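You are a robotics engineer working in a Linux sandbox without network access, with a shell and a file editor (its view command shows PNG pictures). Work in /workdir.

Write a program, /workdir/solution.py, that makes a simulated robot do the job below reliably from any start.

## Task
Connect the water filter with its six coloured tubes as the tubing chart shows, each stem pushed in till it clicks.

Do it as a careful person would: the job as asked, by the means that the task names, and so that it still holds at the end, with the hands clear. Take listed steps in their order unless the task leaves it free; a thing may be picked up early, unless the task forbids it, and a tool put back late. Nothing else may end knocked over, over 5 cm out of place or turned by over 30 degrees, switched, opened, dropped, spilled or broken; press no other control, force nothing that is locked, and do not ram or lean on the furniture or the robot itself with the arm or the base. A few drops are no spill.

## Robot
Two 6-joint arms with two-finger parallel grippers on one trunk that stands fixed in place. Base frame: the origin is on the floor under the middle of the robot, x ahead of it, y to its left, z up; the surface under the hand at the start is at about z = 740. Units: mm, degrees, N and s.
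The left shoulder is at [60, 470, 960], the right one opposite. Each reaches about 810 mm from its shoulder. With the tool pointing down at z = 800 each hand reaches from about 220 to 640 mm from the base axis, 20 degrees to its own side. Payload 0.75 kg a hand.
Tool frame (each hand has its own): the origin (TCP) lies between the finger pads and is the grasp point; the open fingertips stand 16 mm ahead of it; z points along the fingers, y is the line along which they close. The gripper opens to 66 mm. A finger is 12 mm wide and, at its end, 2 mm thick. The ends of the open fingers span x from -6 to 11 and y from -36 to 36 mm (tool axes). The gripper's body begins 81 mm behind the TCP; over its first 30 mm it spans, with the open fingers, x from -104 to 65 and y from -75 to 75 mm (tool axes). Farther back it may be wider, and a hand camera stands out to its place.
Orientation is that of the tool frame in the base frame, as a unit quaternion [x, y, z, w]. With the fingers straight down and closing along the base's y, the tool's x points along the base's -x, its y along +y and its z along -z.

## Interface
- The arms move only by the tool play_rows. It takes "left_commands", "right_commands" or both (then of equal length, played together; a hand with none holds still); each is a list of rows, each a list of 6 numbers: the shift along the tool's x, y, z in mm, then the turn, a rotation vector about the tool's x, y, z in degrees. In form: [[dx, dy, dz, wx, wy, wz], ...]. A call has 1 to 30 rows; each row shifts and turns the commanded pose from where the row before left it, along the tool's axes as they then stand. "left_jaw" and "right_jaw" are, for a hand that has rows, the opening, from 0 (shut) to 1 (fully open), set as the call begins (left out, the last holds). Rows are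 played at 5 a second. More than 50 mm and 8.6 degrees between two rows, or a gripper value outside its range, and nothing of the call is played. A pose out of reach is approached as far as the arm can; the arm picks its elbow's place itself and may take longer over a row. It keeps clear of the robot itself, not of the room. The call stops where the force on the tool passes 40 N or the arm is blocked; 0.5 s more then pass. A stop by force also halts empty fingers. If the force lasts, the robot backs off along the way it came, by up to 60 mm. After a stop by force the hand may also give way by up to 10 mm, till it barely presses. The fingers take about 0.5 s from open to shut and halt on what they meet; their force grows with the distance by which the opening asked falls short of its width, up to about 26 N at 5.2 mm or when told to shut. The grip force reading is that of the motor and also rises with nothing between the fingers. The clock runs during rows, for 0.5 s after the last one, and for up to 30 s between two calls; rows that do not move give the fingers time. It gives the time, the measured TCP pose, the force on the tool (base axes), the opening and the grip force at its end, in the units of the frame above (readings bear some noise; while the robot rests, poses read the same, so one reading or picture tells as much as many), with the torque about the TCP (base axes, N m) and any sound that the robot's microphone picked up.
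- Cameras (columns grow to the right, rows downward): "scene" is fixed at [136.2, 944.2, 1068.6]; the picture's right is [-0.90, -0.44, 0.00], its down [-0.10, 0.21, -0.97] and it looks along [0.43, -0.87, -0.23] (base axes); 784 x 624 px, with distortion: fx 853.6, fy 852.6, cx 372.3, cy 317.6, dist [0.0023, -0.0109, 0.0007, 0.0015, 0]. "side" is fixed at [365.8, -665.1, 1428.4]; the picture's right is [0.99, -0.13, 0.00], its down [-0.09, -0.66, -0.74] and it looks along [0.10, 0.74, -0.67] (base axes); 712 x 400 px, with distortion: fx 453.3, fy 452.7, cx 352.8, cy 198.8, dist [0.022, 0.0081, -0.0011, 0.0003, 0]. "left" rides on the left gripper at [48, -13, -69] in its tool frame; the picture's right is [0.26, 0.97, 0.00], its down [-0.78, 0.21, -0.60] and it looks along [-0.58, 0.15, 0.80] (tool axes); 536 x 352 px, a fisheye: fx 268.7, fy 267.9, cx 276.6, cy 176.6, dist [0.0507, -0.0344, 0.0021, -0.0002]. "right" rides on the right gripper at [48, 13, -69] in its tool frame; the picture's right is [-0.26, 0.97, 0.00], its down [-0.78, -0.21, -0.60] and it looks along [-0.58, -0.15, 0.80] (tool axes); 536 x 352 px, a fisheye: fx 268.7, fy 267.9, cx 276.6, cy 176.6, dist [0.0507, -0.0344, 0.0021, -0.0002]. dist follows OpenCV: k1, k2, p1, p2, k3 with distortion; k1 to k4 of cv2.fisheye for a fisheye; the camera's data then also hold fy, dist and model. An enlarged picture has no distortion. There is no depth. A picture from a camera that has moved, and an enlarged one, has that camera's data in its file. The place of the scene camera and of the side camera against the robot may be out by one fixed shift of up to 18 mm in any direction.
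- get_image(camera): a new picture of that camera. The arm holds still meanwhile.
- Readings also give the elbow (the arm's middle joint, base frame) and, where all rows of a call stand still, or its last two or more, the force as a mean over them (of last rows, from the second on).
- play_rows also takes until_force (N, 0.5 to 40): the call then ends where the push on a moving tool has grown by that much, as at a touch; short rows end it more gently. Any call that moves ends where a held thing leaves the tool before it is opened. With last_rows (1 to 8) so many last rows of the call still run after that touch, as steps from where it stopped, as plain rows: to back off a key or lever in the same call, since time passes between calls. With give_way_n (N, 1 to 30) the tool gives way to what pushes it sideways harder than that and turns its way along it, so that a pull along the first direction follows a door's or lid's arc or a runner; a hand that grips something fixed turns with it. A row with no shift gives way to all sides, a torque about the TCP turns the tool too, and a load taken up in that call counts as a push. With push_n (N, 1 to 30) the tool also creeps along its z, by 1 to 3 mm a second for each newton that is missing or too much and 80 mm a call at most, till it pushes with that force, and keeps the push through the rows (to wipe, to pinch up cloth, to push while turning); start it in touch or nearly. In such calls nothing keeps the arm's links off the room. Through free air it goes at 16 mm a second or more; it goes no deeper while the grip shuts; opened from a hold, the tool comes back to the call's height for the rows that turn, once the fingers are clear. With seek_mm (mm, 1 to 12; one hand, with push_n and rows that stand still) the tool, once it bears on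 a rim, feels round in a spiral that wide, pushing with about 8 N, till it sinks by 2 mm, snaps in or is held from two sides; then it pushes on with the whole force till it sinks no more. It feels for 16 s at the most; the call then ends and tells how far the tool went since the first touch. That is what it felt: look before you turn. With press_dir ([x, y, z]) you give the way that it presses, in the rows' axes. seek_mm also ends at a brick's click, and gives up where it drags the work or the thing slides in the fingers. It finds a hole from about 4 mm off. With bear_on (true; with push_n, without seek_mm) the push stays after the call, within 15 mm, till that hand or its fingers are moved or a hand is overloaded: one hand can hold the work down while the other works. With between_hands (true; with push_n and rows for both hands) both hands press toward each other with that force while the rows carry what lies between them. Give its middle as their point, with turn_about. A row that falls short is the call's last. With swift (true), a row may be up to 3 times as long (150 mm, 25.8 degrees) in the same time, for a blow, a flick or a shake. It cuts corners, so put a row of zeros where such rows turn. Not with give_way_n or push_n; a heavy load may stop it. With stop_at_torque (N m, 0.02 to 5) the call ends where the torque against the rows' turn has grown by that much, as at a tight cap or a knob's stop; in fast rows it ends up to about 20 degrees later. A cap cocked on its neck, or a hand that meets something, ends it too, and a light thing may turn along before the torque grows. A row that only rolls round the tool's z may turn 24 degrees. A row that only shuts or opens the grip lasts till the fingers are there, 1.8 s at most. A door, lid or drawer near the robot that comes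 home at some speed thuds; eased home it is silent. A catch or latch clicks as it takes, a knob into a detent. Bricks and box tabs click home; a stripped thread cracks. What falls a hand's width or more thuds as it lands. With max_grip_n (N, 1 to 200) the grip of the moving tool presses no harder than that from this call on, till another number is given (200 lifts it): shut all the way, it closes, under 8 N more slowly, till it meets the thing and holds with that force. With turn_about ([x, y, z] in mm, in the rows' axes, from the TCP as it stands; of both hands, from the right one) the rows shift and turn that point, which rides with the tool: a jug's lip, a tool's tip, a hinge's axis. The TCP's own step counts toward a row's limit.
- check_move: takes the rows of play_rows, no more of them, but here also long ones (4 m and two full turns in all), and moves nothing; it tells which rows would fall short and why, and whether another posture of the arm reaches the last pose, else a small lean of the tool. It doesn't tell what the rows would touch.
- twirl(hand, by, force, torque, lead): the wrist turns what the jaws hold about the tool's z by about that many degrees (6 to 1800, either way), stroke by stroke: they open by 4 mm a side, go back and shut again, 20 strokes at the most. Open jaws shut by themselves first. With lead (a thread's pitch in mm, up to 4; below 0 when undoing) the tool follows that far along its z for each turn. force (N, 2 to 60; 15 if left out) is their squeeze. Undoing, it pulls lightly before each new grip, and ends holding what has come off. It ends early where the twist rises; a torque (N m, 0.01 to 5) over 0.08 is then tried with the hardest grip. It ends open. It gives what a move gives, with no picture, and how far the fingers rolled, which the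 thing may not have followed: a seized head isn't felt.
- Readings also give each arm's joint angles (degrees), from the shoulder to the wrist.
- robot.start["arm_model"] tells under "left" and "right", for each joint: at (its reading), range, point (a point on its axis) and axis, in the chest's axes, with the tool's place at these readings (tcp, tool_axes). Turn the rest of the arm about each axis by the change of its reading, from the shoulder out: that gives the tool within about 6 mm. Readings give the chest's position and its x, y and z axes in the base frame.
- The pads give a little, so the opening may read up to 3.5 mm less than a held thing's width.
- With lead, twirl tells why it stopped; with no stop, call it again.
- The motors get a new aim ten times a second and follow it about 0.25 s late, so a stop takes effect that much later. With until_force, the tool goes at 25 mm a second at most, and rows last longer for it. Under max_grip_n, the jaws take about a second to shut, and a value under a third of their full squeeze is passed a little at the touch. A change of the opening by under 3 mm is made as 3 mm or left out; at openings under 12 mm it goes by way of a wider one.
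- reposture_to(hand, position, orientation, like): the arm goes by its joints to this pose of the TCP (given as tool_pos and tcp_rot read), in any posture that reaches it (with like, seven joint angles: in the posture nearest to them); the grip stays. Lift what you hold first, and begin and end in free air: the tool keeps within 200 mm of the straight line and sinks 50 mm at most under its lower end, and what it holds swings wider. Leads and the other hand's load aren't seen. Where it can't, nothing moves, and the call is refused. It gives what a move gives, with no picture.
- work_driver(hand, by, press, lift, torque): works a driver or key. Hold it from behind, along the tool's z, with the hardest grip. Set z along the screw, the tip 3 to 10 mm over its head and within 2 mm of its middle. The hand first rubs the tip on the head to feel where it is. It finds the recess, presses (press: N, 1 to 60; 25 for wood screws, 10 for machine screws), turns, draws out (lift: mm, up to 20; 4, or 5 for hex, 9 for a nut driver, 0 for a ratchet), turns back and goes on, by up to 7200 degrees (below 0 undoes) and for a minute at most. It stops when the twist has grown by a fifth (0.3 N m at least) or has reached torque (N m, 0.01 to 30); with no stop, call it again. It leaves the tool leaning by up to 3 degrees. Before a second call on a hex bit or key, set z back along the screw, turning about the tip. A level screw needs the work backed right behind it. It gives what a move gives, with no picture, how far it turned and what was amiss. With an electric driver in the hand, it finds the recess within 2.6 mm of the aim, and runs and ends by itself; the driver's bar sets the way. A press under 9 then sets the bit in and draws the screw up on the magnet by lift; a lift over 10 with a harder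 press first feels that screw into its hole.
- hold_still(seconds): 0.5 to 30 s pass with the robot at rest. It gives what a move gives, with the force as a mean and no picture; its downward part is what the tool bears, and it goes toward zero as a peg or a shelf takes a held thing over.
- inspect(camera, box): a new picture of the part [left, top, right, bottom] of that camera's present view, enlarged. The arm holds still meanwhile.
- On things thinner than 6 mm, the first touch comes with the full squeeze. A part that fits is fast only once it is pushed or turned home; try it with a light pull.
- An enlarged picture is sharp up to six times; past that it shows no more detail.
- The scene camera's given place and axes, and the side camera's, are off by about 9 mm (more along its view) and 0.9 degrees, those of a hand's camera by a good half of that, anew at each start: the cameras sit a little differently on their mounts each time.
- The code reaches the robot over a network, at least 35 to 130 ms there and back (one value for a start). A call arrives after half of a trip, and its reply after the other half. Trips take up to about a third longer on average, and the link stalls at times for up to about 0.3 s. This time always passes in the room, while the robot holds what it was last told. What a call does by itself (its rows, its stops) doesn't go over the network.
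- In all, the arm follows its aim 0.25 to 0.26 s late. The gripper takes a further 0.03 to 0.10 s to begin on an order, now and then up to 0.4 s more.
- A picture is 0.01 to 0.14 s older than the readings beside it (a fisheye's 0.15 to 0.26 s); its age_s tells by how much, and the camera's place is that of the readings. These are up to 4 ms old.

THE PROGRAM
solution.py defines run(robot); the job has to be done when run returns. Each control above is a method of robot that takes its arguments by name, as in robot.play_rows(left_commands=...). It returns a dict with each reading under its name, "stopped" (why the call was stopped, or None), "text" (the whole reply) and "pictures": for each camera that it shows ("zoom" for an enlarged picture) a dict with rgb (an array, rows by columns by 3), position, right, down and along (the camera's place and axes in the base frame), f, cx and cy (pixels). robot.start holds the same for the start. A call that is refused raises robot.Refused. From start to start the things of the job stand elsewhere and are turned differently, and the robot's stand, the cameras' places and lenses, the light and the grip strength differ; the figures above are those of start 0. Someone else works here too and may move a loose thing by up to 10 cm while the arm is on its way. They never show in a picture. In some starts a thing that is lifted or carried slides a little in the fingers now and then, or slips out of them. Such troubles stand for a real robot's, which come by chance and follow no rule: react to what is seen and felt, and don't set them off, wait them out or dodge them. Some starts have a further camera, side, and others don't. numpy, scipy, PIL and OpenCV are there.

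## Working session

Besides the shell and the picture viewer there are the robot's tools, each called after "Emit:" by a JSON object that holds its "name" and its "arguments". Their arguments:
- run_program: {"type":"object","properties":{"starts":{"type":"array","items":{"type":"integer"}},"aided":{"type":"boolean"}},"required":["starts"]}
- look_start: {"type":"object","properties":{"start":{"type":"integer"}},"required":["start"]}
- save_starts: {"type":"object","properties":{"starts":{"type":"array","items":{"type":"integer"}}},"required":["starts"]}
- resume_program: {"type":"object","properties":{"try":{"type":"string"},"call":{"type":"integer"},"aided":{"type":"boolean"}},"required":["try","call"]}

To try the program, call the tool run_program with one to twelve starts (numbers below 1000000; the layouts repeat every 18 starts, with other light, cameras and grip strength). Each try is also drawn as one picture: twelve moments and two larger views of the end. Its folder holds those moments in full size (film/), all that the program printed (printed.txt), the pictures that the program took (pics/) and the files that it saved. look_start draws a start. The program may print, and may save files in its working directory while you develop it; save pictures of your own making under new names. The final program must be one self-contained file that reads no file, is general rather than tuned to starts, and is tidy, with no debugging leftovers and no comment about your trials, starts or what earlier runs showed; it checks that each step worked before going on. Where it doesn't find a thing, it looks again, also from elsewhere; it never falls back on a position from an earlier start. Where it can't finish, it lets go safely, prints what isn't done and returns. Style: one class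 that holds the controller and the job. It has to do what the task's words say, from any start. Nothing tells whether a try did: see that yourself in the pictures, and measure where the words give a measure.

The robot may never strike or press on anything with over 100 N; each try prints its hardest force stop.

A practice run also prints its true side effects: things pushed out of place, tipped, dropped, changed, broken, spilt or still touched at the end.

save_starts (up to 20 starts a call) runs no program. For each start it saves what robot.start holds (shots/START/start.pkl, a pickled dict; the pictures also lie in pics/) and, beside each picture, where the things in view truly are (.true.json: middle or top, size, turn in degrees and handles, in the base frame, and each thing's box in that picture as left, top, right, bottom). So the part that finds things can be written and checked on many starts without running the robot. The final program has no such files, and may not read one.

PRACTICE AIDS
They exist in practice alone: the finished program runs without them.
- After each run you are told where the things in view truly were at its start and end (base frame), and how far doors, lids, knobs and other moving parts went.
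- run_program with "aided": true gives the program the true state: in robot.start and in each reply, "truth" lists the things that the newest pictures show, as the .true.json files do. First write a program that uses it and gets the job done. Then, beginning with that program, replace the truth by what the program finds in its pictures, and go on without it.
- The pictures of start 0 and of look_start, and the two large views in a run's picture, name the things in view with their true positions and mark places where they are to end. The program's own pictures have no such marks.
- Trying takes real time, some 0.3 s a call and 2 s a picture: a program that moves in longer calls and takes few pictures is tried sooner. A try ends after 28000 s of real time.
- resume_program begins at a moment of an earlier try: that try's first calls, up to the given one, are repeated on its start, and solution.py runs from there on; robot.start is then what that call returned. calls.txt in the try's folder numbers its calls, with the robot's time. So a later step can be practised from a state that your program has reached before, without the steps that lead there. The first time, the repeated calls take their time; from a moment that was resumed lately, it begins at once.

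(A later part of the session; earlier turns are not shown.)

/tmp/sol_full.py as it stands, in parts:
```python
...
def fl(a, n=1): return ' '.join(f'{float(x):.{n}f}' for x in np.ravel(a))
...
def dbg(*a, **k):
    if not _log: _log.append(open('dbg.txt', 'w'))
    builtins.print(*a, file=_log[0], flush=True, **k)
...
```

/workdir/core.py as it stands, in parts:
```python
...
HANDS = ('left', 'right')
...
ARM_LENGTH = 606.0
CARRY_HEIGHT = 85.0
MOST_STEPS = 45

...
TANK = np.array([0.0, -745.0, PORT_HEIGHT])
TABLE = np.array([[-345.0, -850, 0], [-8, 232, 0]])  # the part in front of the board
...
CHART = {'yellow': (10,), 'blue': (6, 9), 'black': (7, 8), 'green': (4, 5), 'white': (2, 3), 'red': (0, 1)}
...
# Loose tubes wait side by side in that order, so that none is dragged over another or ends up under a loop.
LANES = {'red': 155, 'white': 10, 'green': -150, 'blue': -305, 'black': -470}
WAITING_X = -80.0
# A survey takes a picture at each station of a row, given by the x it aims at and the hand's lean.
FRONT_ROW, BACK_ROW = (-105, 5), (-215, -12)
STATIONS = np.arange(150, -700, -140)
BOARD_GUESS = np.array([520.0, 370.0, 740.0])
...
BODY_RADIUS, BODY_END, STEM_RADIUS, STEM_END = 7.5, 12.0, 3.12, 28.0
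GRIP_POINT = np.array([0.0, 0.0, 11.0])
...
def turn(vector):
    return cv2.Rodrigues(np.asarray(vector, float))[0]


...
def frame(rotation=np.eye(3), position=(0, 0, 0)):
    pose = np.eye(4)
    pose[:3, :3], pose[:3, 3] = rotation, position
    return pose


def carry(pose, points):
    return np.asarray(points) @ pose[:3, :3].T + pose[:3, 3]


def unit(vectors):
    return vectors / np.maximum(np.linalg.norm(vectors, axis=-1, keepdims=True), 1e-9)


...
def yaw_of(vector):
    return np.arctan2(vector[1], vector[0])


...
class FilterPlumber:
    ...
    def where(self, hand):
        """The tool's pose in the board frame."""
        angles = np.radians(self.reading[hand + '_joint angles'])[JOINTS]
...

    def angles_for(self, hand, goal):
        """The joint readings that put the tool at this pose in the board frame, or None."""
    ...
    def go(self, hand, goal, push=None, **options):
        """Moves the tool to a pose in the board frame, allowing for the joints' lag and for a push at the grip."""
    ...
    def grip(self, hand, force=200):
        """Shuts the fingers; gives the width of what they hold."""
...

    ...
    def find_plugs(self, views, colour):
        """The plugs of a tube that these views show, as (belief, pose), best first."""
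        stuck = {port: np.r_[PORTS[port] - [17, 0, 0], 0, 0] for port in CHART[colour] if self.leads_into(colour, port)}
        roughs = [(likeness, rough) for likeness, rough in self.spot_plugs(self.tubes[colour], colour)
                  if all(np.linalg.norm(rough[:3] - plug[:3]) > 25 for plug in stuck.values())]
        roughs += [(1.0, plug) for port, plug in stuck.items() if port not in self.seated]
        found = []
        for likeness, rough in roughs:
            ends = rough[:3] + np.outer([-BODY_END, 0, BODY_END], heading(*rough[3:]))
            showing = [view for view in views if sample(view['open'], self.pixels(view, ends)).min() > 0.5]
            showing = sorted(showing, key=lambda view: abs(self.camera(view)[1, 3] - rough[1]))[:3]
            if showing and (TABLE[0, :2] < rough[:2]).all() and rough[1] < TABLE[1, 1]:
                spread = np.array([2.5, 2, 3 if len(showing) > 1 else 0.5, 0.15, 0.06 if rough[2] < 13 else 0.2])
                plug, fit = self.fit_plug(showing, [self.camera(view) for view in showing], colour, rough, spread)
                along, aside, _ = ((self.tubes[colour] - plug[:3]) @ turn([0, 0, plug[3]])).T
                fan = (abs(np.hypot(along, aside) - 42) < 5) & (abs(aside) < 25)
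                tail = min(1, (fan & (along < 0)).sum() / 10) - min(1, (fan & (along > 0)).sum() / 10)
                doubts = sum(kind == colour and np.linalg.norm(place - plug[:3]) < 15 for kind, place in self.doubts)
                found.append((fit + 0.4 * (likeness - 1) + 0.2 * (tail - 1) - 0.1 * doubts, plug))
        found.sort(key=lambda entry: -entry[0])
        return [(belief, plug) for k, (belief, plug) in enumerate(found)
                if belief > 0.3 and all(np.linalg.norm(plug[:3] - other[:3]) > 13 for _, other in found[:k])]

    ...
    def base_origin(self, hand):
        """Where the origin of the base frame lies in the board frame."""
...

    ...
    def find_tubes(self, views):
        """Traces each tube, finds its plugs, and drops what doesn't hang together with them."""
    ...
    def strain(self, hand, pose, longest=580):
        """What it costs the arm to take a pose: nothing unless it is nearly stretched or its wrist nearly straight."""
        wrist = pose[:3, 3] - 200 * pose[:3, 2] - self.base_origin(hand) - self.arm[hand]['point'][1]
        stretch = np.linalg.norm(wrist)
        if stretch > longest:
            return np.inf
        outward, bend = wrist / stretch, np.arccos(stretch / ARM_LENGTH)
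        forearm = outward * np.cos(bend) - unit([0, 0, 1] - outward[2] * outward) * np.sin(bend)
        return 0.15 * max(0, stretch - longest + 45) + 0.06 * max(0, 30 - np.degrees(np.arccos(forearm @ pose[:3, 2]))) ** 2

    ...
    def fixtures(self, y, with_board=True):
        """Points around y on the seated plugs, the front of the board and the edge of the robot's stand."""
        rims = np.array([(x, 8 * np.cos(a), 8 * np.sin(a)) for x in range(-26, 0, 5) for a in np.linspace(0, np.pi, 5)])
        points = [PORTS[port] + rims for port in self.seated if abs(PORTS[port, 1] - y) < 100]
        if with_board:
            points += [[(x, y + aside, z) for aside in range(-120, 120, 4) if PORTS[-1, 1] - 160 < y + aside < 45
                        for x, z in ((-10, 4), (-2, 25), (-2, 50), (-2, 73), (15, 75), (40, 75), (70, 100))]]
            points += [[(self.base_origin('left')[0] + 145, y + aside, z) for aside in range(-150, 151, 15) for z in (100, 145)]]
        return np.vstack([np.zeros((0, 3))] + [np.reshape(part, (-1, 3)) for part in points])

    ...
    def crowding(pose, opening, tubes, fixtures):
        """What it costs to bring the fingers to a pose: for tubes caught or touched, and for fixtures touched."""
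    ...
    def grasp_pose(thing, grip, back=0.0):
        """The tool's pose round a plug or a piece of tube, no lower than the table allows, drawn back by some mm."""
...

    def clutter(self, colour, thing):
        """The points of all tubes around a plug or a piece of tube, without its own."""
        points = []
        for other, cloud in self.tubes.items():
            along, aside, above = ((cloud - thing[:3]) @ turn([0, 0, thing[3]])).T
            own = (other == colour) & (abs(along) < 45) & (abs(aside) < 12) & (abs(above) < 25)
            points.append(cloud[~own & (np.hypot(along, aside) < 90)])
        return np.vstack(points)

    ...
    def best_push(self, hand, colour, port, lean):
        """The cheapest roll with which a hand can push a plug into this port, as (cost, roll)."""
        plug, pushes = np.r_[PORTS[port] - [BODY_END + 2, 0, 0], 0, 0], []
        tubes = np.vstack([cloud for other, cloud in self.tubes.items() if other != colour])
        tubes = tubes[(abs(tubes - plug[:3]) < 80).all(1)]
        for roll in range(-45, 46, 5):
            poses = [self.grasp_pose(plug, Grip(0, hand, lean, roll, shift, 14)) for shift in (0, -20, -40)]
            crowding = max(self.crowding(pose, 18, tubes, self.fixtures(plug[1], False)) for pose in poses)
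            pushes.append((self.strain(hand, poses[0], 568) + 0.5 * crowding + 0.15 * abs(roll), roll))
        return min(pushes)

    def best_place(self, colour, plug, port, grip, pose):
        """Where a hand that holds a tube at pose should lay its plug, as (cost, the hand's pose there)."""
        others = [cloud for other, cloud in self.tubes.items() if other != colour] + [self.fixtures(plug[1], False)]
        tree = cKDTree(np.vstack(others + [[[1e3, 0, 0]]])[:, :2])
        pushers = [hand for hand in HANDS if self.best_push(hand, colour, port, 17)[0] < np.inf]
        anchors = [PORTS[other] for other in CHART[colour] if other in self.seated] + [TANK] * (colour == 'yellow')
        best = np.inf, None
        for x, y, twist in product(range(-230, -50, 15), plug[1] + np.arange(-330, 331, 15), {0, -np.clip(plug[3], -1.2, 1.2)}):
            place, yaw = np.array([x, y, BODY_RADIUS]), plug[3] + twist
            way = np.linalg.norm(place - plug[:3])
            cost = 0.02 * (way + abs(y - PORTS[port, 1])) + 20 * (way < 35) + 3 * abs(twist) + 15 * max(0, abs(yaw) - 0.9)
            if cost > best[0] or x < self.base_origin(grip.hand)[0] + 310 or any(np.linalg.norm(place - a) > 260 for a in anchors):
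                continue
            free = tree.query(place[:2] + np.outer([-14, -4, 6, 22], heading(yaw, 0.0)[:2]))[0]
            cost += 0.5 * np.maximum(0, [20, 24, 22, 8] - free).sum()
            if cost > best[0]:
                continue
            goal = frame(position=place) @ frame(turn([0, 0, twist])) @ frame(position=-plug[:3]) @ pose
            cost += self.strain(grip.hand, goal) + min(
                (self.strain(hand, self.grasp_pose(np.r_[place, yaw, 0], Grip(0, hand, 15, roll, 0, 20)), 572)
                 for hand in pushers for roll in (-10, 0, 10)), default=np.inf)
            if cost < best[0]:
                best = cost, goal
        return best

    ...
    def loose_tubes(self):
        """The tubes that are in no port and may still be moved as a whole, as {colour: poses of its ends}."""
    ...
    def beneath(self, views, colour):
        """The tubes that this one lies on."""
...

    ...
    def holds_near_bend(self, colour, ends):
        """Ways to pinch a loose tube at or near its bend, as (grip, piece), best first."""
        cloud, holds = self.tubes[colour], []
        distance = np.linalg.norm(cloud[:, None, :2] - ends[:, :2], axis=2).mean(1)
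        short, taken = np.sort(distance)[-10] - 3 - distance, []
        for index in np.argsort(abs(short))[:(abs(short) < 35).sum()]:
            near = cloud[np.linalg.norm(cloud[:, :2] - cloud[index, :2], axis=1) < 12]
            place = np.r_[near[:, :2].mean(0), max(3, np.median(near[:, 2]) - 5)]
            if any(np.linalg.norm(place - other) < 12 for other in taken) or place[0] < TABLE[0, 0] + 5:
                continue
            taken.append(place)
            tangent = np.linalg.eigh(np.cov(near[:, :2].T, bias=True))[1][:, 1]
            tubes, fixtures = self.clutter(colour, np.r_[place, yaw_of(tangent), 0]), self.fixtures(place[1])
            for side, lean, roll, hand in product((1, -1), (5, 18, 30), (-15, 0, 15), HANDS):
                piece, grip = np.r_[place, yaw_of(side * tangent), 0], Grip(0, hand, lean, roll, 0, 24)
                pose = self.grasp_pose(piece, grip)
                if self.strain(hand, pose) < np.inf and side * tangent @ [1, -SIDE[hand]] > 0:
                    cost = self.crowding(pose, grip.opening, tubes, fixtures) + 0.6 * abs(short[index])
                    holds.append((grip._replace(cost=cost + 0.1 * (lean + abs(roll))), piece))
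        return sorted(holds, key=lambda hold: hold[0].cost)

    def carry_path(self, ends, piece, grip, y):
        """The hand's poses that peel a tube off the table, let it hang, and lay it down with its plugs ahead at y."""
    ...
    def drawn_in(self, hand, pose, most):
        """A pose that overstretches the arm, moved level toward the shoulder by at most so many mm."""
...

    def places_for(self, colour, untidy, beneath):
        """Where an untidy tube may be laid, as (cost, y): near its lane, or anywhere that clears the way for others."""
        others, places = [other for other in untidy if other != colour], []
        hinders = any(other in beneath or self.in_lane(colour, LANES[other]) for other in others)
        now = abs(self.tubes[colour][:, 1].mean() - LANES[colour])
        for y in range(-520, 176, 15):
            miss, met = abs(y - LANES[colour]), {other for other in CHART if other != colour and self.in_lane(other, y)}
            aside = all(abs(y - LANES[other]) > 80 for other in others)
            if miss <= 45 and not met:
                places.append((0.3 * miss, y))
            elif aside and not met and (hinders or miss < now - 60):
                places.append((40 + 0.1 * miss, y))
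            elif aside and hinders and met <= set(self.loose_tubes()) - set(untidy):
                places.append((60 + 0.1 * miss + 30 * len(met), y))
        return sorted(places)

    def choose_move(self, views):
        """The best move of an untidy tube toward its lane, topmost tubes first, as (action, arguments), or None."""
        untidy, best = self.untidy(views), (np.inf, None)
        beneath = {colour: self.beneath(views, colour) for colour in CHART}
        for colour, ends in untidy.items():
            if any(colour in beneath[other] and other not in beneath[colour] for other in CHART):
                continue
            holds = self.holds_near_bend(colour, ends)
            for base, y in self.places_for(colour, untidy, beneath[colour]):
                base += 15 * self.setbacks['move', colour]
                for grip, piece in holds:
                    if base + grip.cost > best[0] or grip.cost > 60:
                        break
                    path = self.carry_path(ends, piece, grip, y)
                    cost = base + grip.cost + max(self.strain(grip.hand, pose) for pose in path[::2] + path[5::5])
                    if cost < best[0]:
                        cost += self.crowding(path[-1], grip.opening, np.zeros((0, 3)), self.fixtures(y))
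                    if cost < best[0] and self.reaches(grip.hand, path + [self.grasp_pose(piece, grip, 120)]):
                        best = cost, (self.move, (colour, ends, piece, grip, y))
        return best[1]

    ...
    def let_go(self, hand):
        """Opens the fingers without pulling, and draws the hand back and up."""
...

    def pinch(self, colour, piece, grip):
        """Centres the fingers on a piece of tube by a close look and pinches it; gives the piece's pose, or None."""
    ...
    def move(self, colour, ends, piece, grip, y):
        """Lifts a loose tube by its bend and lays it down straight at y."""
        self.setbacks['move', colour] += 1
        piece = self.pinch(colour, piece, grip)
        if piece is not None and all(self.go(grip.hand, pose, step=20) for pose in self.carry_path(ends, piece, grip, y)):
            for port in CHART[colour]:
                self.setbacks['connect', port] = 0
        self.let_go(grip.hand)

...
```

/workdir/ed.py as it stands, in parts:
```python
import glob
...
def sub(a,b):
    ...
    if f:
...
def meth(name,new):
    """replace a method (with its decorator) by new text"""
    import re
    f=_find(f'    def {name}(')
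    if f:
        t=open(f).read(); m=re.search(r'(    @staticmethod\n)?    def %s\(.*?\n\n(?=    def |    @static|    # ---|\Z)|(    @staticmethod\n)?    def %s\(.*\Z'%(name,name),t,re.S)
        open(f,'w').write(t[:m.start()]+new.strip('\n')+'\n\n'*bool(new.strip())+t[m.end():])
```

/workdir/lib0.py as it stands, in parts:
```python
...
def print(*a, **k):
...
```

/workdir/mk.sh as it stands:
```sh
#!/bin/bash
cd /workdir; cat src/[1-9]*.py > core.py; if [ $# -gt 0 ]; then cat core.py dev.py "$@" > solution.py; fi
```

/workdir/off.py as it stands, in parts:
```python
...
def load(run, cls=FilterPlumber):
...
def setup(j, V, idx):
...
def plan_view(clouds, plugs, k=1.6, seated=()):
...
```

View /workdir/v/m.png

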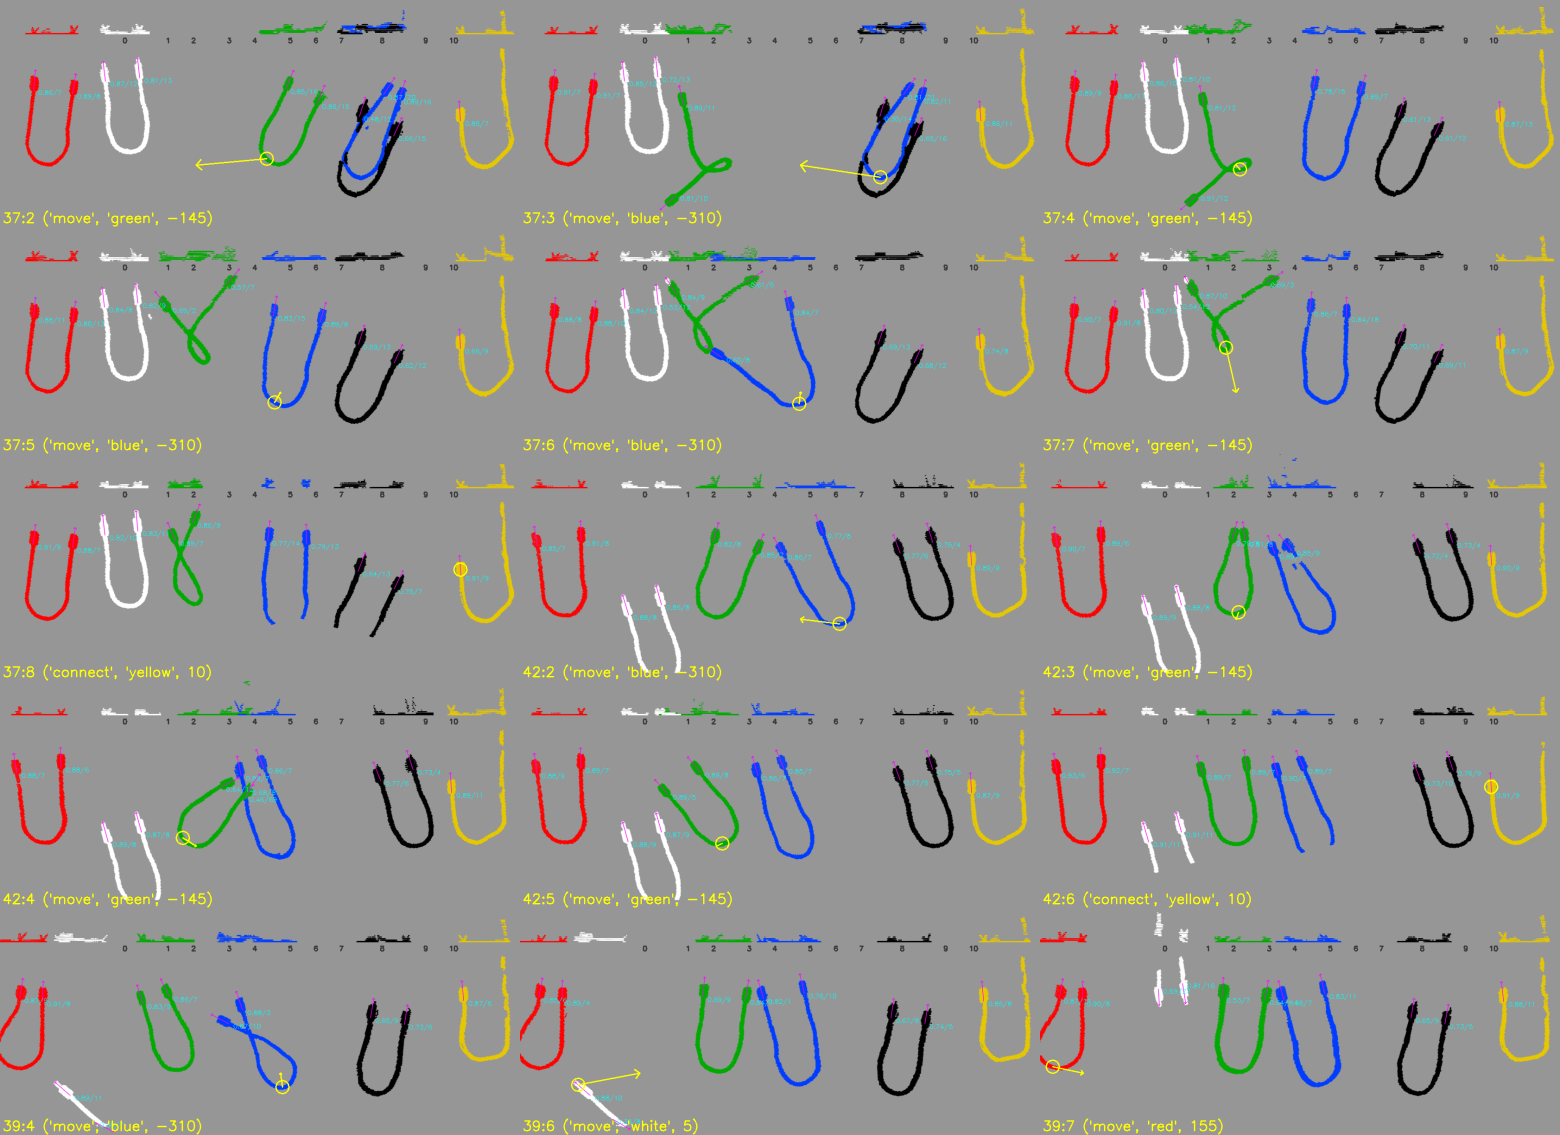

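```bash
cd /workdir; cat > e_.py <<'EOF'
from ed import *
sub('''        """What it costs the arm to take a pose: nothing unless it is nearly stretched or its wrist nearly straight."""
        wrist = pose[:3, 3] - 200 * pose[:3, 2] - self.base_origin(hand) - self.arm[hand]['point'][1]
        stretch = np.linalg.norm(wrist)
        if stretch > longest:
            return np.inf
''','''        """What it costs the arm to take a pose: nothing unless it is stretched, its wrist straight or the stand too near."""
        tool = pose[:3, 3] - self.base_origin(hand)
        wrist = tool - 200 * pose[:3, 2] - self.arm[hand]['point'][1]
        stretch = np.linalg.norm(wrist)
        if stretch > longest or ((tool - 120 * pose[:3, 2])[::2] < STAND).all():
            return np.inf
''')
sub('''            points += [[(self.base_origin('left')[0] + 145, y + aside, z) for aside in range(-150, 151, 15) for z in (100, 145)]]
''','')
sub('''"""Points around y on the seated plugs, the front of the board and the edge of the robot's stand."""''','''"""Points around y on the seated plugs and on the front of the board."""''')
sub('''CARRY_HEIGHT = 85.0
''','''STAND = (256.0, 930.0)  # the x and z within which the gripper's body would meet the robot's stand
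CARRY_HEIGHT = 85.0
''')
sub("product((1, -1), (5, 18, 30), (-15, 0, 15), HANDS)","product((1, -1), (5, 18, 30), (-27, -15, 0, 15, 27), HANDS)")
sub("LANES = {'red': 155, 'white': 10,","LANES = {'red': 135, 'white': 0,")
sub("range(-520, 176, 15)","range(-525, 151, 15)")
EOF
python3 e_.py; cat > e11.py <<'EOF'
MOST_STEPS = 4
class Exp(Dev):
    def show(s, hand, colour):
        r = s.robot.get_image(camera='scene'); o = BOARD_GUESS + s.calibration[hand][:3]; g = carry(s.where(hand), GRIP_POINT)
        P = [np.array(t['centre']) for t in r.get('truth', []) if t['name'] == colour + ' stem plug']; T = [t.get('tilt') for t in r.get('truth', []) if t['name'] == colour + ' stem plug']
        b = np.array(s.reading[hand + '_tool_pos'])
        dbg('    hand', fl(g, 0), 'plugs', ' | '.join(f'{fl((p - b)[:2], 0)} z{p[2] - 740:.0f} t{t}' for p, t in zip(P, T)), 'w', s.reading[hand + '_gripper_width'])
    def move(s, colour, ends, piece, grip, y):
        s.setbacks['move', colour] += 1
        piece = s.pinch(colour, piece, grip)
        if piece is not None:
            s.show(grip.hand, colour)
            for pose in s.carry_path(ends, piece, grip, y):
                if not s.go(grip.hand, pose, step=20): break
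                s.show(grip.hand, colour)
        s.let_go(grip.hand)
    def connect(s, *a): raise SystemError
EOF
./mk.sh e11.py
```

```text
(no output)
```

Emit:
{"name": "run_program", "arguments": {"starts": [39,42], "aided": true}}

```text
start 39: the program ran to its end; ended at 395 s after 313 calls; force stops 0; side effects: none; picture: runs/032_start39/film.png
truly, at the start (base frame, mm): red tube middle [404.0, 309.0, 754.0]; red stem plug middle [503.0, 295.0, 747.0], turned -115.0 degrees; red stem plug middle [475.0, 234.0, 747.0], turned -115.0 degrees; white tube middle [339.0, 310.0, 744.0]; white stem plug middle [412.0, 384.0, 747.0], turned -64.0 degrees; white stem plug middle [442.0, 323.0, 747.0], turned -64.0 degrees; green tube middle [393.0, 19.0, 744.0]; green stem plug middle [496.0, 23.0, 747.0], turned -107.0 degrees; green stem plug middle [478.0, -38.0, 747.0], turned -105.0 degrees; blue tube middle [342.0, 117.0, 746.0]; blue stem plug middle [425.0, 186.0, 750.0], turned 141.0 degrees; blue stem plug middle [447.0, 151.0, 747.0], turned 100.0 degrees; black tube middle [355.0, -134.0, 744.0]; black stem plug middle [458.0, -120.0, 747.0], turned -101.0 degrees; black stem plug middle [445.0, -187.0, 747.0], turned -101.0 degrees; yellow tube middle [435.0, -349.0, 752.0]
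truly, at the end (base frame, mm): red tube middle [397.0, 522.0, 744.0]; red stem plug middle [485.0, 580.0, 751.0], turned -75.0 degrees; red stem plug middle [499.0, 493.0, 748.0], turned -82.0 degrees; white tube middle [404.0, 361.0, 744.0]; white stem plug middle [493.0, 410.0, 747.0], turned -82.0 degrees; white stem plug middle [506.0, 353.0, 747.0], turned -75.0 degrees; green tube middle [399.0, 236.0, 744.0]; green stem plug middle [497.0, 284.0, 747.0], turned -85.0 degrees; green stem plug middle [497.0, 186.0, 747.0], turned -98.0 degrees; blue tube middle [384.0, 119.0, 746.0]; blue stem plug middle [491.0, 62.0, 749.0], turned 78.0 degrees; blue stem plug middle [500.0, 132.0, 747.0], turned 77.0 degrees; black tube middle [355.0, -134.0, 744.0]; black stem plug middle [458.0, -120.0, 747.0], turned -101.0 degrees; black stem plug middle [445.0, -187.0, 747.0], turned -101.0 degrees; yellow tube middle [435.0, -349.0, 752.0]
Not done: the yellow tube is not home in port 10.
Not done: the blue tube is not home in port 9.
Not done: the blue tube is not home in port 6.
Not done: the black tube is not home in port 8.
Not done: the black tube is not home in port 7.
Not done: the green tube is not home in port 4.
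Not done: the green tube is not home in port 5.
Not done: the white tube is not home in port 2.
Not done: the white tube is not home in port 3.
Not done: the red tube is not home in port 0.
Not done: the red tube is not home in port 1.
seated 0 steps 4

start 42: the program ran to its end; ended at 415 s after 313 calls; force stops 0; side effects: none; picture: runs/032_start42/film.png
truly, at the start (base frame, mm): red tube middle [305.0, 160.0, 744.0]; red stem plug middle [398.0, 205.0, 747.0], turned -84.0 degrees; red stem plug middle [406.0, 137.0, 747.0], turned -84.0 degrees; white tube middle [273.0, 341.0, 744.0]; white stem plug middle [357.0, 402.0, 747.0], turned -74.0 degrees; white stem plug middle [376.0, 337.0, 747.0], turned -73.0 degrees; green tube middle [362.0, -37.0, 747.0]; green stem plug middle [467.0, -45.0, 748.0], turned -114.0 degrees; green stem plug middle [435.0, -113.0, 748.0], turned -118.0 degrees; blue tube middle [392.0, 13.0, 744.0]; blue stem plug middle [459.0, 120.0, 747.0], turned -49.0 degrees; blue stem plug middle [517.0, 22.0, 747.0], turned -69.0 degrees; black tube middle [394.0, -191.0, 744.0]; black stem plug middle [477.0, -129.0, 747.0], turned -72.0 degrees; black stem plug middle [498.0, -194.0, 747.0], turned -72.0 degrees; yellow tube middle [422.0, -344.0, 752.0]
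truly, at the end (base frame, mm): red tube middle [395.0, 531.0, 744.0]; red stem plug middle [488.0, 577.0, 748.0], turned -84.0 degrees; red stem plug middle [497.0, 502.0, 747.0], turned -86.0 degrees; white tube middle [273.0, 341.0, 744.0]; white stem plug middle [357.0, 402.0, 747.0], turned -74.0 degrees; white stem plug middle [376.0, 337.0, 747.0], turned -73.0 degrees; green tube middle [411.0, 220.0, 744.0]; green stem plug middle [507.0, 234.0, 747.0], turned -101.0 degrees; green stem plug middle [510.0, 200.0, 747.0], turned -84.0 degrees; blue tube middle [378.0, 100.0, 744.0]; blue stem plug middle [471.0, 176.0, 747.0], turned -64.0 degrees; blue stem plug middle [486.0, 129.0, 747.0], turned -57.0 degrees; black tube middle [394.0, -191.0, 744.0]; black stem plug middle [477.0, -129.0, 747.0], turned -72.0 degrees; black stem plug middle [498.0, -194.0, 747.0], turned -72.0 degrees; yellow tube middle [422.0, -344.0, 752.0]
Not done: the yellow tube is not home in port 10.
Not done: the blue tube is not home in port 9.
Not done: the blue tube is not home in port 6.
Not done: the black tube is not home in port 8.
Not done: the black tube is not home in port 7.
Not done: the green tube is not home in port 4.
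Not done: the green tube is not home in port 5.
Not done: the white tube is not home in port 2.
Not done: the white tube is not home in port 3.
Not done: the red tube is not home in port 0.
Not done: the red tube is not home in port 1.
seated 0 steps 4
```

```bash
cd /workdir; cat runs/032_start39/dbg.txt | grep "hand\|MOVE" | head -56; ls runs/032_start39/pics | grep scene.png | head -30 | tr '\n' ' '
```

```text
MOVE red port 135 cost 0 at -217 -34 10 -110 grip 1 left 5 0 0 24
    hand -214 -35 8 plugs 149 -32 z8 t88 | 126 -99 z7 t90 w 4.1
    hand -211 -37 48 plugs 143 -16 z8 t79 | 118 -96 z8 t79 w 4.1
    hand -201 -40 85 plugs 130 3 z11 t65 | 105 -88 z10 t67 w 4.1
    hand -180 -50 124 plugs 100 26 z16 t46 | 81 -74 z15 t50 w 4.1
    hand -154 -65 148 plugs 62 45 z19 t29 | 54 -57 z17 t38 w 4.1
    hand -153 -66 243 plugs -1 61 z107 t11 | -16 -9 z91 t7 w 4.1
    hand -156 138 240 plugs -5 51 z102 t12 | 7 -18 z87 t6 w 4.1
    hand -155 139 146 plugs -20 55 z20 t19 | -3 -20 z16 t43 w 4.1
    hand -186 139 119 plugs 3 59 z16 t43 | 72 39 z11 t65 w 4.1
    hand -210 139 79 plugs 116 71 z9 t71 | 134 -14 z8 t74 w 4.1
    hand -220 139 44 plugs 134 74 z8 t85 | 147 -14 z8 t88 w 4.1
    hand -225 139 4 plugs 143 74 z10 t96 | 155 -16 z8 t88 w 4.1
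MOVE white port 0 cost 0 at -288 -77 3 -79 grip 1 left 5 0 0 24
    hand -286 -78 5 plugs 130 97 z7 t90 | 160 43 z7 t90 w 5.3
    hand -282 -77 45 plugs 126 97 z8 t77 | 156 40 z8 t81 w 5.3
    hand -274 -71 83 plugs 115 91 z11 t64 | 146 33 z10 t69 w 5.3
    hand -253 -60 124 plugs 88 85 z16 t45 | 125 22 z14 t54 w 5.3
    hand -223 -45 153 plugs 55 75 z19 t28 | 99 10 z17 t41 w 5.3
    hand -224 -44 246 plugs 2 63 z95 t11 | 16 -13 z75 t7 w 5.3
    hand -162 3 248 plugs 21 56 z96 t10 | 9 -15 z78 t9 w 5.3
    hand -161 4 154 plugs 6 64 z20 t20 | -15 -16 z17 t39 w 5.3
    hand -193 4 126 plugs 113 21 z16 t46 | 111 -67 z14 t53 w 5.3
    hand -218 3 86 plugs 140 32 z11 t65 | 138 -64 z10 t70 w 5.3
    hand -229 4 47 plugs 154 35 z8 t79 | 152 -64 z8 t81 w 5.3
    hand -233 4 7 plugs 158 37 z7 t90 | 157 -63 z7 t90 w 5.3
MOVE blue port -240 cost 0 at -297 -287 3 -50 grip 1 left 5 0 0 24
    hand -295 -291 6 plugs 150 112 z10 t99 | 172 75 z7 t89 w 5.3
    hand -294 -289 52 plugs 147 106 z8 t87 | 168 72 z8 t81 w 5.3
    hand -282 -280 97 plugs 134 96 z8 t75 | 155 65 z10 t70 w 5.3
    hand -257 -266 145 plugs 107 74 z13 t59 | 128 54 z13 t56 w 5.3
    hand -223 -248 178 plugs 75 52 z17 t41 | 98 37 z16 t46 w 5.3
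    hand -222 -247 274 plugs 14 -46 z88 t4 | -37 -8 z76 t10 w 5.3
    hand -177 -238 276 plugs 3 -58 z90 t6 | -17 16 z74 t5 w 5.3
    hand -177 -237 181 plugs 30 -60 z19 t25 | 16 23 z15 t47 w 5.3
    hand -216 -239 148 plugs 129 -70 z16 t45 | 55 27 z15 t49 w 5.3
    hand -245 -239 99 plugs 164 -60 z9 t71 | 169 4 z9 t72 w 5.3
    hand -257 -238 54 plugs 180 -65 z8 t84 | 184 3 z8 t84 w 5.3
    hand -261 -238 6 plugs 186 -66 z9 t94 | 190 4 z8 t91 w 5.3
MOVE green port -135 cost 0 at -236 -328 3 -116 grip 5 left 30 15 0 24
    hand -233 -328 8 plugs 165 -20 z7 t90 | 148 -82 z7 t90 w 5.1
    hand -228 -328 51 plugs 161 -20 z8 t77 | 144 -84 z8 t80 w 5.1
    hand -220 -328 85 plugs 149 -17 z11 t66 | 133 -81 z9 t71 w 5.1
    hand -197 -336 126 plugs 126 -7 z15 t48 | 110 -72 z14 t55 w 5.1
    hand -166 -344 151 plugs 102 5 z18 t35 | 88 -65 z16 t45 w 5.1
    hand -165 -344 248 plugs 43 28 z88 t8 | 16 -28 z76 t9 w 5.1
    hand -160 -127 252 plugs 15 48 z91 t8 | 3 -16 z79 t7 w 5.1
    hand -160 -126 155 plugs 3 46 z19 t28 | -16 -17 z16 t45 w 5.1
    hand -194 -127 129 plugs 118 41 z15 t49 | 118 -62 z14 t55 w 5.1
    hand -217 -127 87 plugs 145 39 z10 t68 | 144 -63 z9 t72 w 5.1
    hand -229 -126 50 plugs 158 39 z8 t80 | 158 -63 z8 t81 w 5.1
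    hand -231 -126 10 plugs 164 38 z8 t91 | 164 -62 z7 t90 w 5.1
000_scene.png 100_scene.png 102_scene.png 104_scene.png 106_scene.png 108_scene.png 110_scene.png 112_scene.png 114_scene.png 116_scene.png 118_scene.png 120_scene.png 122_scene.png 174_scene.png 176_scene.png 178_scene.png 180_scene.png 182_scene.png 184_scene.png 186_scene.png 188_scene.png 190_scene.png 192_scene.png 194_scene.png 196_scene.png 245_scene.png 247_scene.png 249_scene.png 251_scene.png 253_scene.png 
```

```bash
cd /workdir; cat > e_.py <<'EOF'
from ed import *
meth('untidy','''
    @staticmethod
    def looped(cloud):
        """Whether a tube crosses or touches itself."""
        cells = ((cloud - cloud.min(0))[:, :2] / 2).astype(int) + 3
        free = np.ones(cells.max(0) + 4, np.uint8)
        free[tuple(cells.T)] = 0
        areas = cv2.connectedComponentsWithStats(cv2.erode(free, np.ones((2, 2))), connectivity=4)[2][1:, cv2.CC_STAT_AREA]
        return (areas > 20).sum() > 1

    def untidy(self, views):
        """The loose tubes that are out of their lanes, twisted, hard to grasp or lying on another."""
        tubes = {}
        for colour, ends in self.loose_tubes().items():
            cloud, leeway = self.tubes[colour], 90 + 10 * self.setbacks['move', colour]
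            low, high = np.percentile(cloud[:, 1], [1, 99]) - LANES[colour]
            astray = high > leeway or low < -leeway and colour != 'black' or (np.cos(ends[:, 3]) < 0).any()
            twisted = np.linalg.norm(ends[0, :2] - ends[-1, :2]) < 28 or self.looped(cloud) and self.setbacks['move', colour] < 3
            if astray or twisted or sum(self.setbacks['connect', port] for port in CHART[colour]) > 1 or self.beneath(views, colour):
                tubes[colour] = ends
        return tubes
''')
meth('in_lane','''
    def room(self, colour, y):
        """How far this tube keeps from the line along which another would be laid at y."""
        along, aside, _ = (self.tubes[colour] - [WAITING_X, y, 0]).T
        return np.sort(np.r_[abs(aside[(along < 35) & (along > -200)]), np.full(11, np.inf)])[10]
''')
meth('carry_path','''
    def carry_path(self, colour, ends, piece, grip, y):
        """The hand's poses that peel a tube off the table, let it hang, and lay it down with its plugs ahead at y."""
        hand, start = grip.hand, self.grasp_pose(piece, grip)
        length = max(np.linalg.norm(ends[:, :2] - piece[:2], axis=1).max(), LEGS[colour]) + STEM_END
        axis = unit((self.tubes[colour].mean(0) - piece[:3]) * [1, 1, 0])
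        twist = np.copysign(np.pi / 2, np.sin(piece[3] - yaw_of(axis))) - piece[3]
        for forward in (0, 15, 30):
            end = frame(turn([0, 0, twist]), (WAITING_X + STEM_END - length + forward, y, 5)) @ frame(position=-piece[:3]) @ start
            if self.strain(hand, end) < np.inf:
                break
        rise = [(0.02, 0.22 * length), (0.08, 0.43 * length), (0.2, 0.65 * length), (0.4, 0.8 * length), (0.4, length + 50)]
        # The stems first meet the table while the hand draws back, so that the legs trail instead of buckling.
        fall = [(0.85, length + 50), (0.85, length + 12), (0.5, length - 12), (0.25, 0.76 * length), (0.08, 0.48 * length),
                (0, 0.2 * length), (0, 0)]
        return ([self.drawn_in(hand, frame(position=ahead * length * axis + [0, 0, up]) @ start, 0.45 * up) for ahead, up in rise]
                + [self.drawn_in(hand, frame(position=(ahead * length, 0, up)) @ end, 55 * ahead) for ahead, up in fall])
''')
meth('places_for','''
    def places_for(self, colour, untidy, beneath):
        """Where an untidy tube may be laid, as (cost, y): near its lane, or anywhere that clears the way for others."""
        others, places = [other for other in untidy if other != colour], []
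        hinders = any(other in beneath or self.room(colour, LANES[other]) < 50 for other in others)
        now = abs(self.tubes[colour][:, 1].mean() - LANES[colour])
        for y in range(-525, LANES['red'] + 16, 15):
            miss, rooms = abs(y - LANES[colour]), {other: self.room(other, y) for other in CHART if other != colour}
            met = {other for other in rooms if rooms[other] < 50}
            squeeze = sum(np.clip(70 - room, 0, 20) for room in rooms.values())
            aside = all(abs(y - LANES[other]) > 80 for other in others)
            if miss <= 45 and not met:
                places.append((0.3 * miss + squeeze, y))
            elif aside and not met and (hinders or miss < now - 60):
                places.append((50 + 0.1 * miss + squeeze, y))
            elif aside and hinders and met <= set(self.loose_tubes()) - set(untidy):
                places.append((100 + 0.1 * miss + squeeze, y))
        return sorted(places)
''')
sub("path = self.carry_path(ends, piece, grip, y)\n                    cost = base + grip.cost + max(self.strain(grip.hand, pose) for pose in path[::2] + path[5::5])",
    "path = self.carry_path(colour, ends, piece, grip, y)\n                    cost = base + grip.cost + max(self.strain(grip.hand, pose) for pose in path)")
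sub("for pose in self.carry_path(ends, piece, grip, y)):","for pose in self.carry_path(colour, ends, piece, grip, y)):")
sub("WAITING_X = -80.0\n","WAITING_X = -80.0\nLEGS = {'red': 150, 'white': 150, 'green': 150, 'blue': 178, 'black': 150}  # from the middle of the bend to a plug\n")
sub("if showing and (TABLE[0, :2] < rough[:2]).all() and rough[1] < TABLE[1, 1]:","if showing and (TABLE[0, :2] < rough[:2]).all() and rough[1] < TABLE[1, 1] + 25:")
EOF
python3 e_.py; ./mk.sh; sed -i 's/s.carry_path(ends/s.carry_path(colour, ends/' e11.py; (python3 t29.py 18 19 20 21 22 23 24 25 26 & python3 t29.py 27 28 29 30 31 32 33 34 35; wait) | sort -n
```

```text
18 1s red>135(l5,0 c1) green>-45(l5,0 c1) blue>-300(l30,-15 c5) green>-150(l5,0 c55) LEFT []
19 2s red>135(l5,0 c1) blue>-465(r5,-15 c2) green>-150(l5,-15 c4) blue>-300(l18,0 c2) LEFT []
20 2s blue>-300(r18,15 c3) red>150(l5,-15 c2) green>-165(r30,-15 c5) LEFT []
21 2s red>135(l5,0 c1) white>0(l5,0 c1) green>-105(l18,0 c2) blue>-300(l30,0 c5) LEFT []
22 1s red>135(l18,0 c2) green>-120(l30,0 c3) blue>-300(l30,-27 c6) LEFT []
23 6s black>-465(r18,0 c2) blue>-240(l30,0 c3) green>-390(l30,0 c3) blue>-285(l5,27 c3) green>-195(l18,0 c2) white>-300(l5,-15 c15) red>135(l5,0 c1) white>0(l18,0 c2) LEFT []
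24 1s red>135(l5,0 c1) green>-150(l5,0 c1) blue>-300(l18,0 c2) LEFT []
25 3s red>135(l5,0 c21) white>0(l5,0 c1) black>-495(r5,15 c14) blue>-270(l30,0 c3) green>-150(l30,0 c3) LEFT []
26 2s red>135(l5,-15 c2) blue>-240(l18,0 c2) green>-135(l30,-27 c6) blue>-300(l18,0 c2) LEFT []
27 1s white>0(l5,-15 c2) red>135(l5,0 c1) green>-150(l5,0 c1) LEFT []
28 2s red>135(l18,-27 c5) blue>-240(l30,-15 c5) green>-135(l30,-27 c7) blue>-300(l30,-15 c7) LEFT []
29 2s red>135(l5,0 c1) white>0(l5,0 c1) green>-105(l30,0 c3) blue>-300(l18,0 c2) LEFT []
30 2s blue>-270(l5,0 c1) white>45(l5,0 c1) red>150(l5,0 c1) green>-150(l30,0 c3) LEFT []
31 1s red>150(l5,0 c1) black>-480(l18,0 c2) green>-150(l18,-15 c3) LEFT []
32 2s blue>-315(l5,15 c2) white>0(l5,0 c1) green>-105(l18,0 c2) red>135(l5,15 c23) LEFT []
33 1s red>150(l18,0 c2) green>-135(l5,0 c1) LEFT ['blue']
34 1s red>135(l5,0 c1) green>-150(l30,0 c3) black>-465(r5,-27 c3) LEFT []
35 2s red>150(l18,0 c6) green>-135(l30,0 c4) blue>-300(l18,0 c2) LEFT []
```

```bash
cd /workdir; cat > e_.py <<'EOF'
from ed import *
sub("cost += self.crowding(path[-1], grip.opening, np.zeros((0, 3)), self.fixtures(y))",
    "cost += self.crowding(path[-1], grip.opening, self.other_tubes(colour), self.fixtures(y))")
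sub("        tubes = np.vstack([cloud for other, cloud in self.tubes.items() if other != colour])\n","        tubes = self.other_tubes(colour)\n")
sub('''        others = [cloud for other, cloud in self.tubes.items() if other != colour] + [self.fixtures(plug[1], False)]
        tree = cKDTree(np.vstack(others + [[[1e3, 0, 0]]])[:, :2])
''','''        tree = cKDTree(np.vstack([self.other_tubes(colour), self.fixtures(plug[1], False), TANK])[:, :2])
''')
sub('''    def clutter(self, colour, thing):''','''    def other_tubes(self, colour):
        return np.vstack([cloud for other, cloud in self.tubes.items() if other != colour])

    def clutter(self, colour, thing):''')
EOF
python3 e_.py; ./mk.sh; python3 t29.py 18 23; cat > t30.py <<'EOF'
from off import *
import sys
j,V=load(glob.glob('runs/02[78]_start'+sys.argv[1])[0]); views=setup(j,V,V.D['steps'][1]['views']); j.find_tubes(views)
print(j.base_origin('left'), {c:j.beneath(views,c) for c in CHART})
cv2.imwrite('v/m.png',cv2.resize(plan_view(j.tubes,j.plugs),None,fx=.5,fy=.5))
c=sys.argv[2]; ends=j.loose_tubes()[c]; print(ends)
H=j.holds_near_bend(c,ends); print(len(H))
for g,p in H[:8]:
    path=j.carry_path(c,ends,p,g,LANES[c]); print(fl(g[0],0),g[1:4],p,[round(j.strain(g.hand,q)) if j.strain(g.hand,q)<1e9 else -1 for q in path], ''.join(str(int(j.angles_for(g.hand,q) is not None)) for q in path))
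EOF
python3 t30.py 33 blue
```

```text
18 2s red>135(l5,0 c1) green>-45(l30,0 c3) blue>-300(l30,-15 c5) green>-150(l5,0 c55) LEFT []
23 5s black>-465(r18,0 c2) blue>-240(l30,0 c3) green>-390(l30,0 c3) blue>-285(l5,27 c3) green>-195(l18,0 c2) white>-300(l5,-15 c15) red>135(l5,0 c1) white>0(l18,0 c2) LEFT []
[-559.8  -270.07 -740.19] {'yellow': [], 'blue': [], 'black': [], 'green': [], 'white': [], 'red': []}
[[-182.02 -217.2    10.21    0.44    0.04]
 [-180.63 -239.34   10.91   -0.16    0.03]]
0
```

View /workdir/v/m.png

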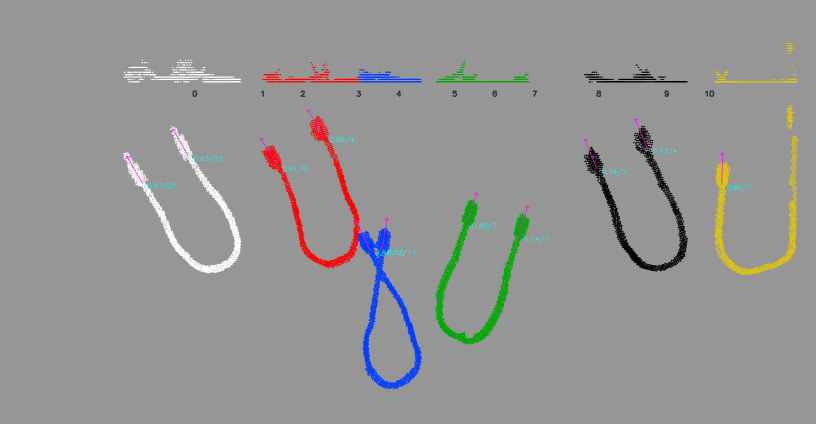

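```bash
cd /workdir; cat > e_.py <<'EOF'
from ed import *
sub(" for other in taken) or place[0] < TABLE[0, 0] + 5:"," for other in taken):")
sub("(abs(short) < 35).sum()]","(abs(short) < 55).sum()]")
sub("product((1, -1), (5, 18, 30), (-27, -15, 0, 15, 27), HANDS)","product((1, -1), (-18, 5, 18, 30), (-27, -15, 0, 15, 27), HANDS)")
sub("cost + 0.1 * (lean + abs(roll))","cost + 0.1 * (abs(lean - 5) + abs(roll))")
sub('''        length = max(np.linalg.norm(ends[:, :2] - piece[:2], axis=1).max(), LEGS[colour]) + STEM_END
''','''        legs = np.linalg.norm(ends[:, :2] - piece[:2], axis=1)
        length = max(legs.max(), min(2 * LEGS[colour] - legs.min(), LEGS[colour] + 50)) + STEM_END
''')
EOF
python3 e_.py; ./mk.sh; python3 t30.py 33 blue | tail -5;  (python3 t29.py 18 19 20 21 22 23 24 25 26 & python3 t29.py 27 28 29 30 31 32 33 34 35; wait) | sort -n
```

```text
3 ('right', 18, 15) [-356.66 -262.97    3.      2.12    0.  ] [0, 0, 2, 6, 6, -1, -1, 7, 0, 0, 0, 0] 111110011111
4 ('right', 18, 27) [-359.84 -242.49    3.      1.29    0.  ] [0, 0, 0, 0, 4, -1, -1, -1, 3, 0, 0, 0] 111110011111
4 ('left', 18, -27) [-359.84 -242.49    3.     -1.85    0.  ] [0, 0, 0, 1, 5, -1, -1, -1, -1, 5, 2, 2] 111110001111
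4 ('right', 18, 27) [-356.66 -262.97    3.      2.12    0.  ] [1, 3, 7, 6, 7, -1, -1, -1, 3, 0, 0, 0] 111110011111
4 ('right', 30, 15) [-356.66 -262.97    3.      2.12    0.  ] [0, 0, 0, 4, 7, -1, 5, 1, 0, 0, 0, 0] 111110111111
18 2s red>135(l5,0 c0) green>-45(l30,0 c3) blue>-300(l30,-15 c4) green>-150(l-18,27 c27) LEFT []
19 2s red>135(l5,0 c0) blue>-465(r5,-15 c2) green>-150(l5,-15 c3) blue>-300(l18,0 c1) LEFT []
20 3s blue>-300(r-18,0 c2) red>150(l5,-15 c2) green>-165(r30,-15 c4) LEFT []
21 3s red>135(l5,0 c0) white>0(l5,0 c0) green>-105(l18,0 c1) blue>-300(l30,0 c4) LEFT []
22 2s red>135(l18,0 c1) green>-120(l30,0 c3) blue>-300(l30,-27 c5) LEFT []
23 8s black>-465(r18,0 c1) blue>-240(l30,0 c3) green>-390(l30,0 c3) blue>-285(l5,27 c3) green>-195(l18,0 c1) white>-375(l-18,-15 c4) red>135(l5,0 c0) white>0(l18,0 c1) LEFT []
24 1s red>135(l5,0 c0) green>-150(l5,0 c0) blue>-300(l18,0 c1) LEFT []
25 3s red>135(l-18,-27 c15) white>0(l5,0 c0) black>-495(r-18,0 c2) blue>-270(l30,0 c3) green>-150(l30,0 c3) LEFT []
26 2s red>135(l5,-15 c2) blue>-240(l18,0 c1) green>-135(l30,-27 c6) blue>-300(l18,0 c1) LEFT []
27 2s white>0(l5,-15 c2) red>135(l5,0 c0) green>-150(l5,0 c0) LEFT []
28 2s red>135(l18,-27 c4) blue>-240(l30,-15 c4) green>-135(l30,-27 c6) blue>-300(l30,-15 c7) LEFT []
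29 2s red>135(l5,0 c0) white>0(l5,0 c0) green>-105(l30,0 c3) blue>-300(l18,0 c1) LEFT []
30 3s blue>-270(l5,0 c0) white>45(l5,0 c0) red>150(l5,0 c0) green>-150(l30,0 c3) LEFT []
31 1s red>150(l5,0 c0) black>-480(l18,0 c1) green>-150(l18,-15 c3) LEFT []
32 3s blue>-315(l5,15 c2) white>0(l5,0 c0) red>135(l-18,0 c3) green>-150(l18,0 c1) LEFT []
33 2s red>150(l18,0 c1) green>-135(l5,0 c0) blue>-315(r30,15 c4) LEFT []
34 1s red>135(l5,0 c0) green>-150(l30,0 c3) black>-465(r5,-27 c3) LEFT []
35 2s red>150(l18,0 c1) green>-135(l30,0 c4) blue>-300(l18,0 c1) LEFT []
```

```bash
cd /workdir; cat > e12.py <<'EOF'
MOST_STEPS = 12
class Exp(Dev):
    def connect(s, *a): raise StopIteration
    def shift(s, *a): raise StopIteration
    def work(s):
        try: super().work()
        except StopIteration: pass
EOF
./mk.sh e12.py
```

```text
(no output)
```

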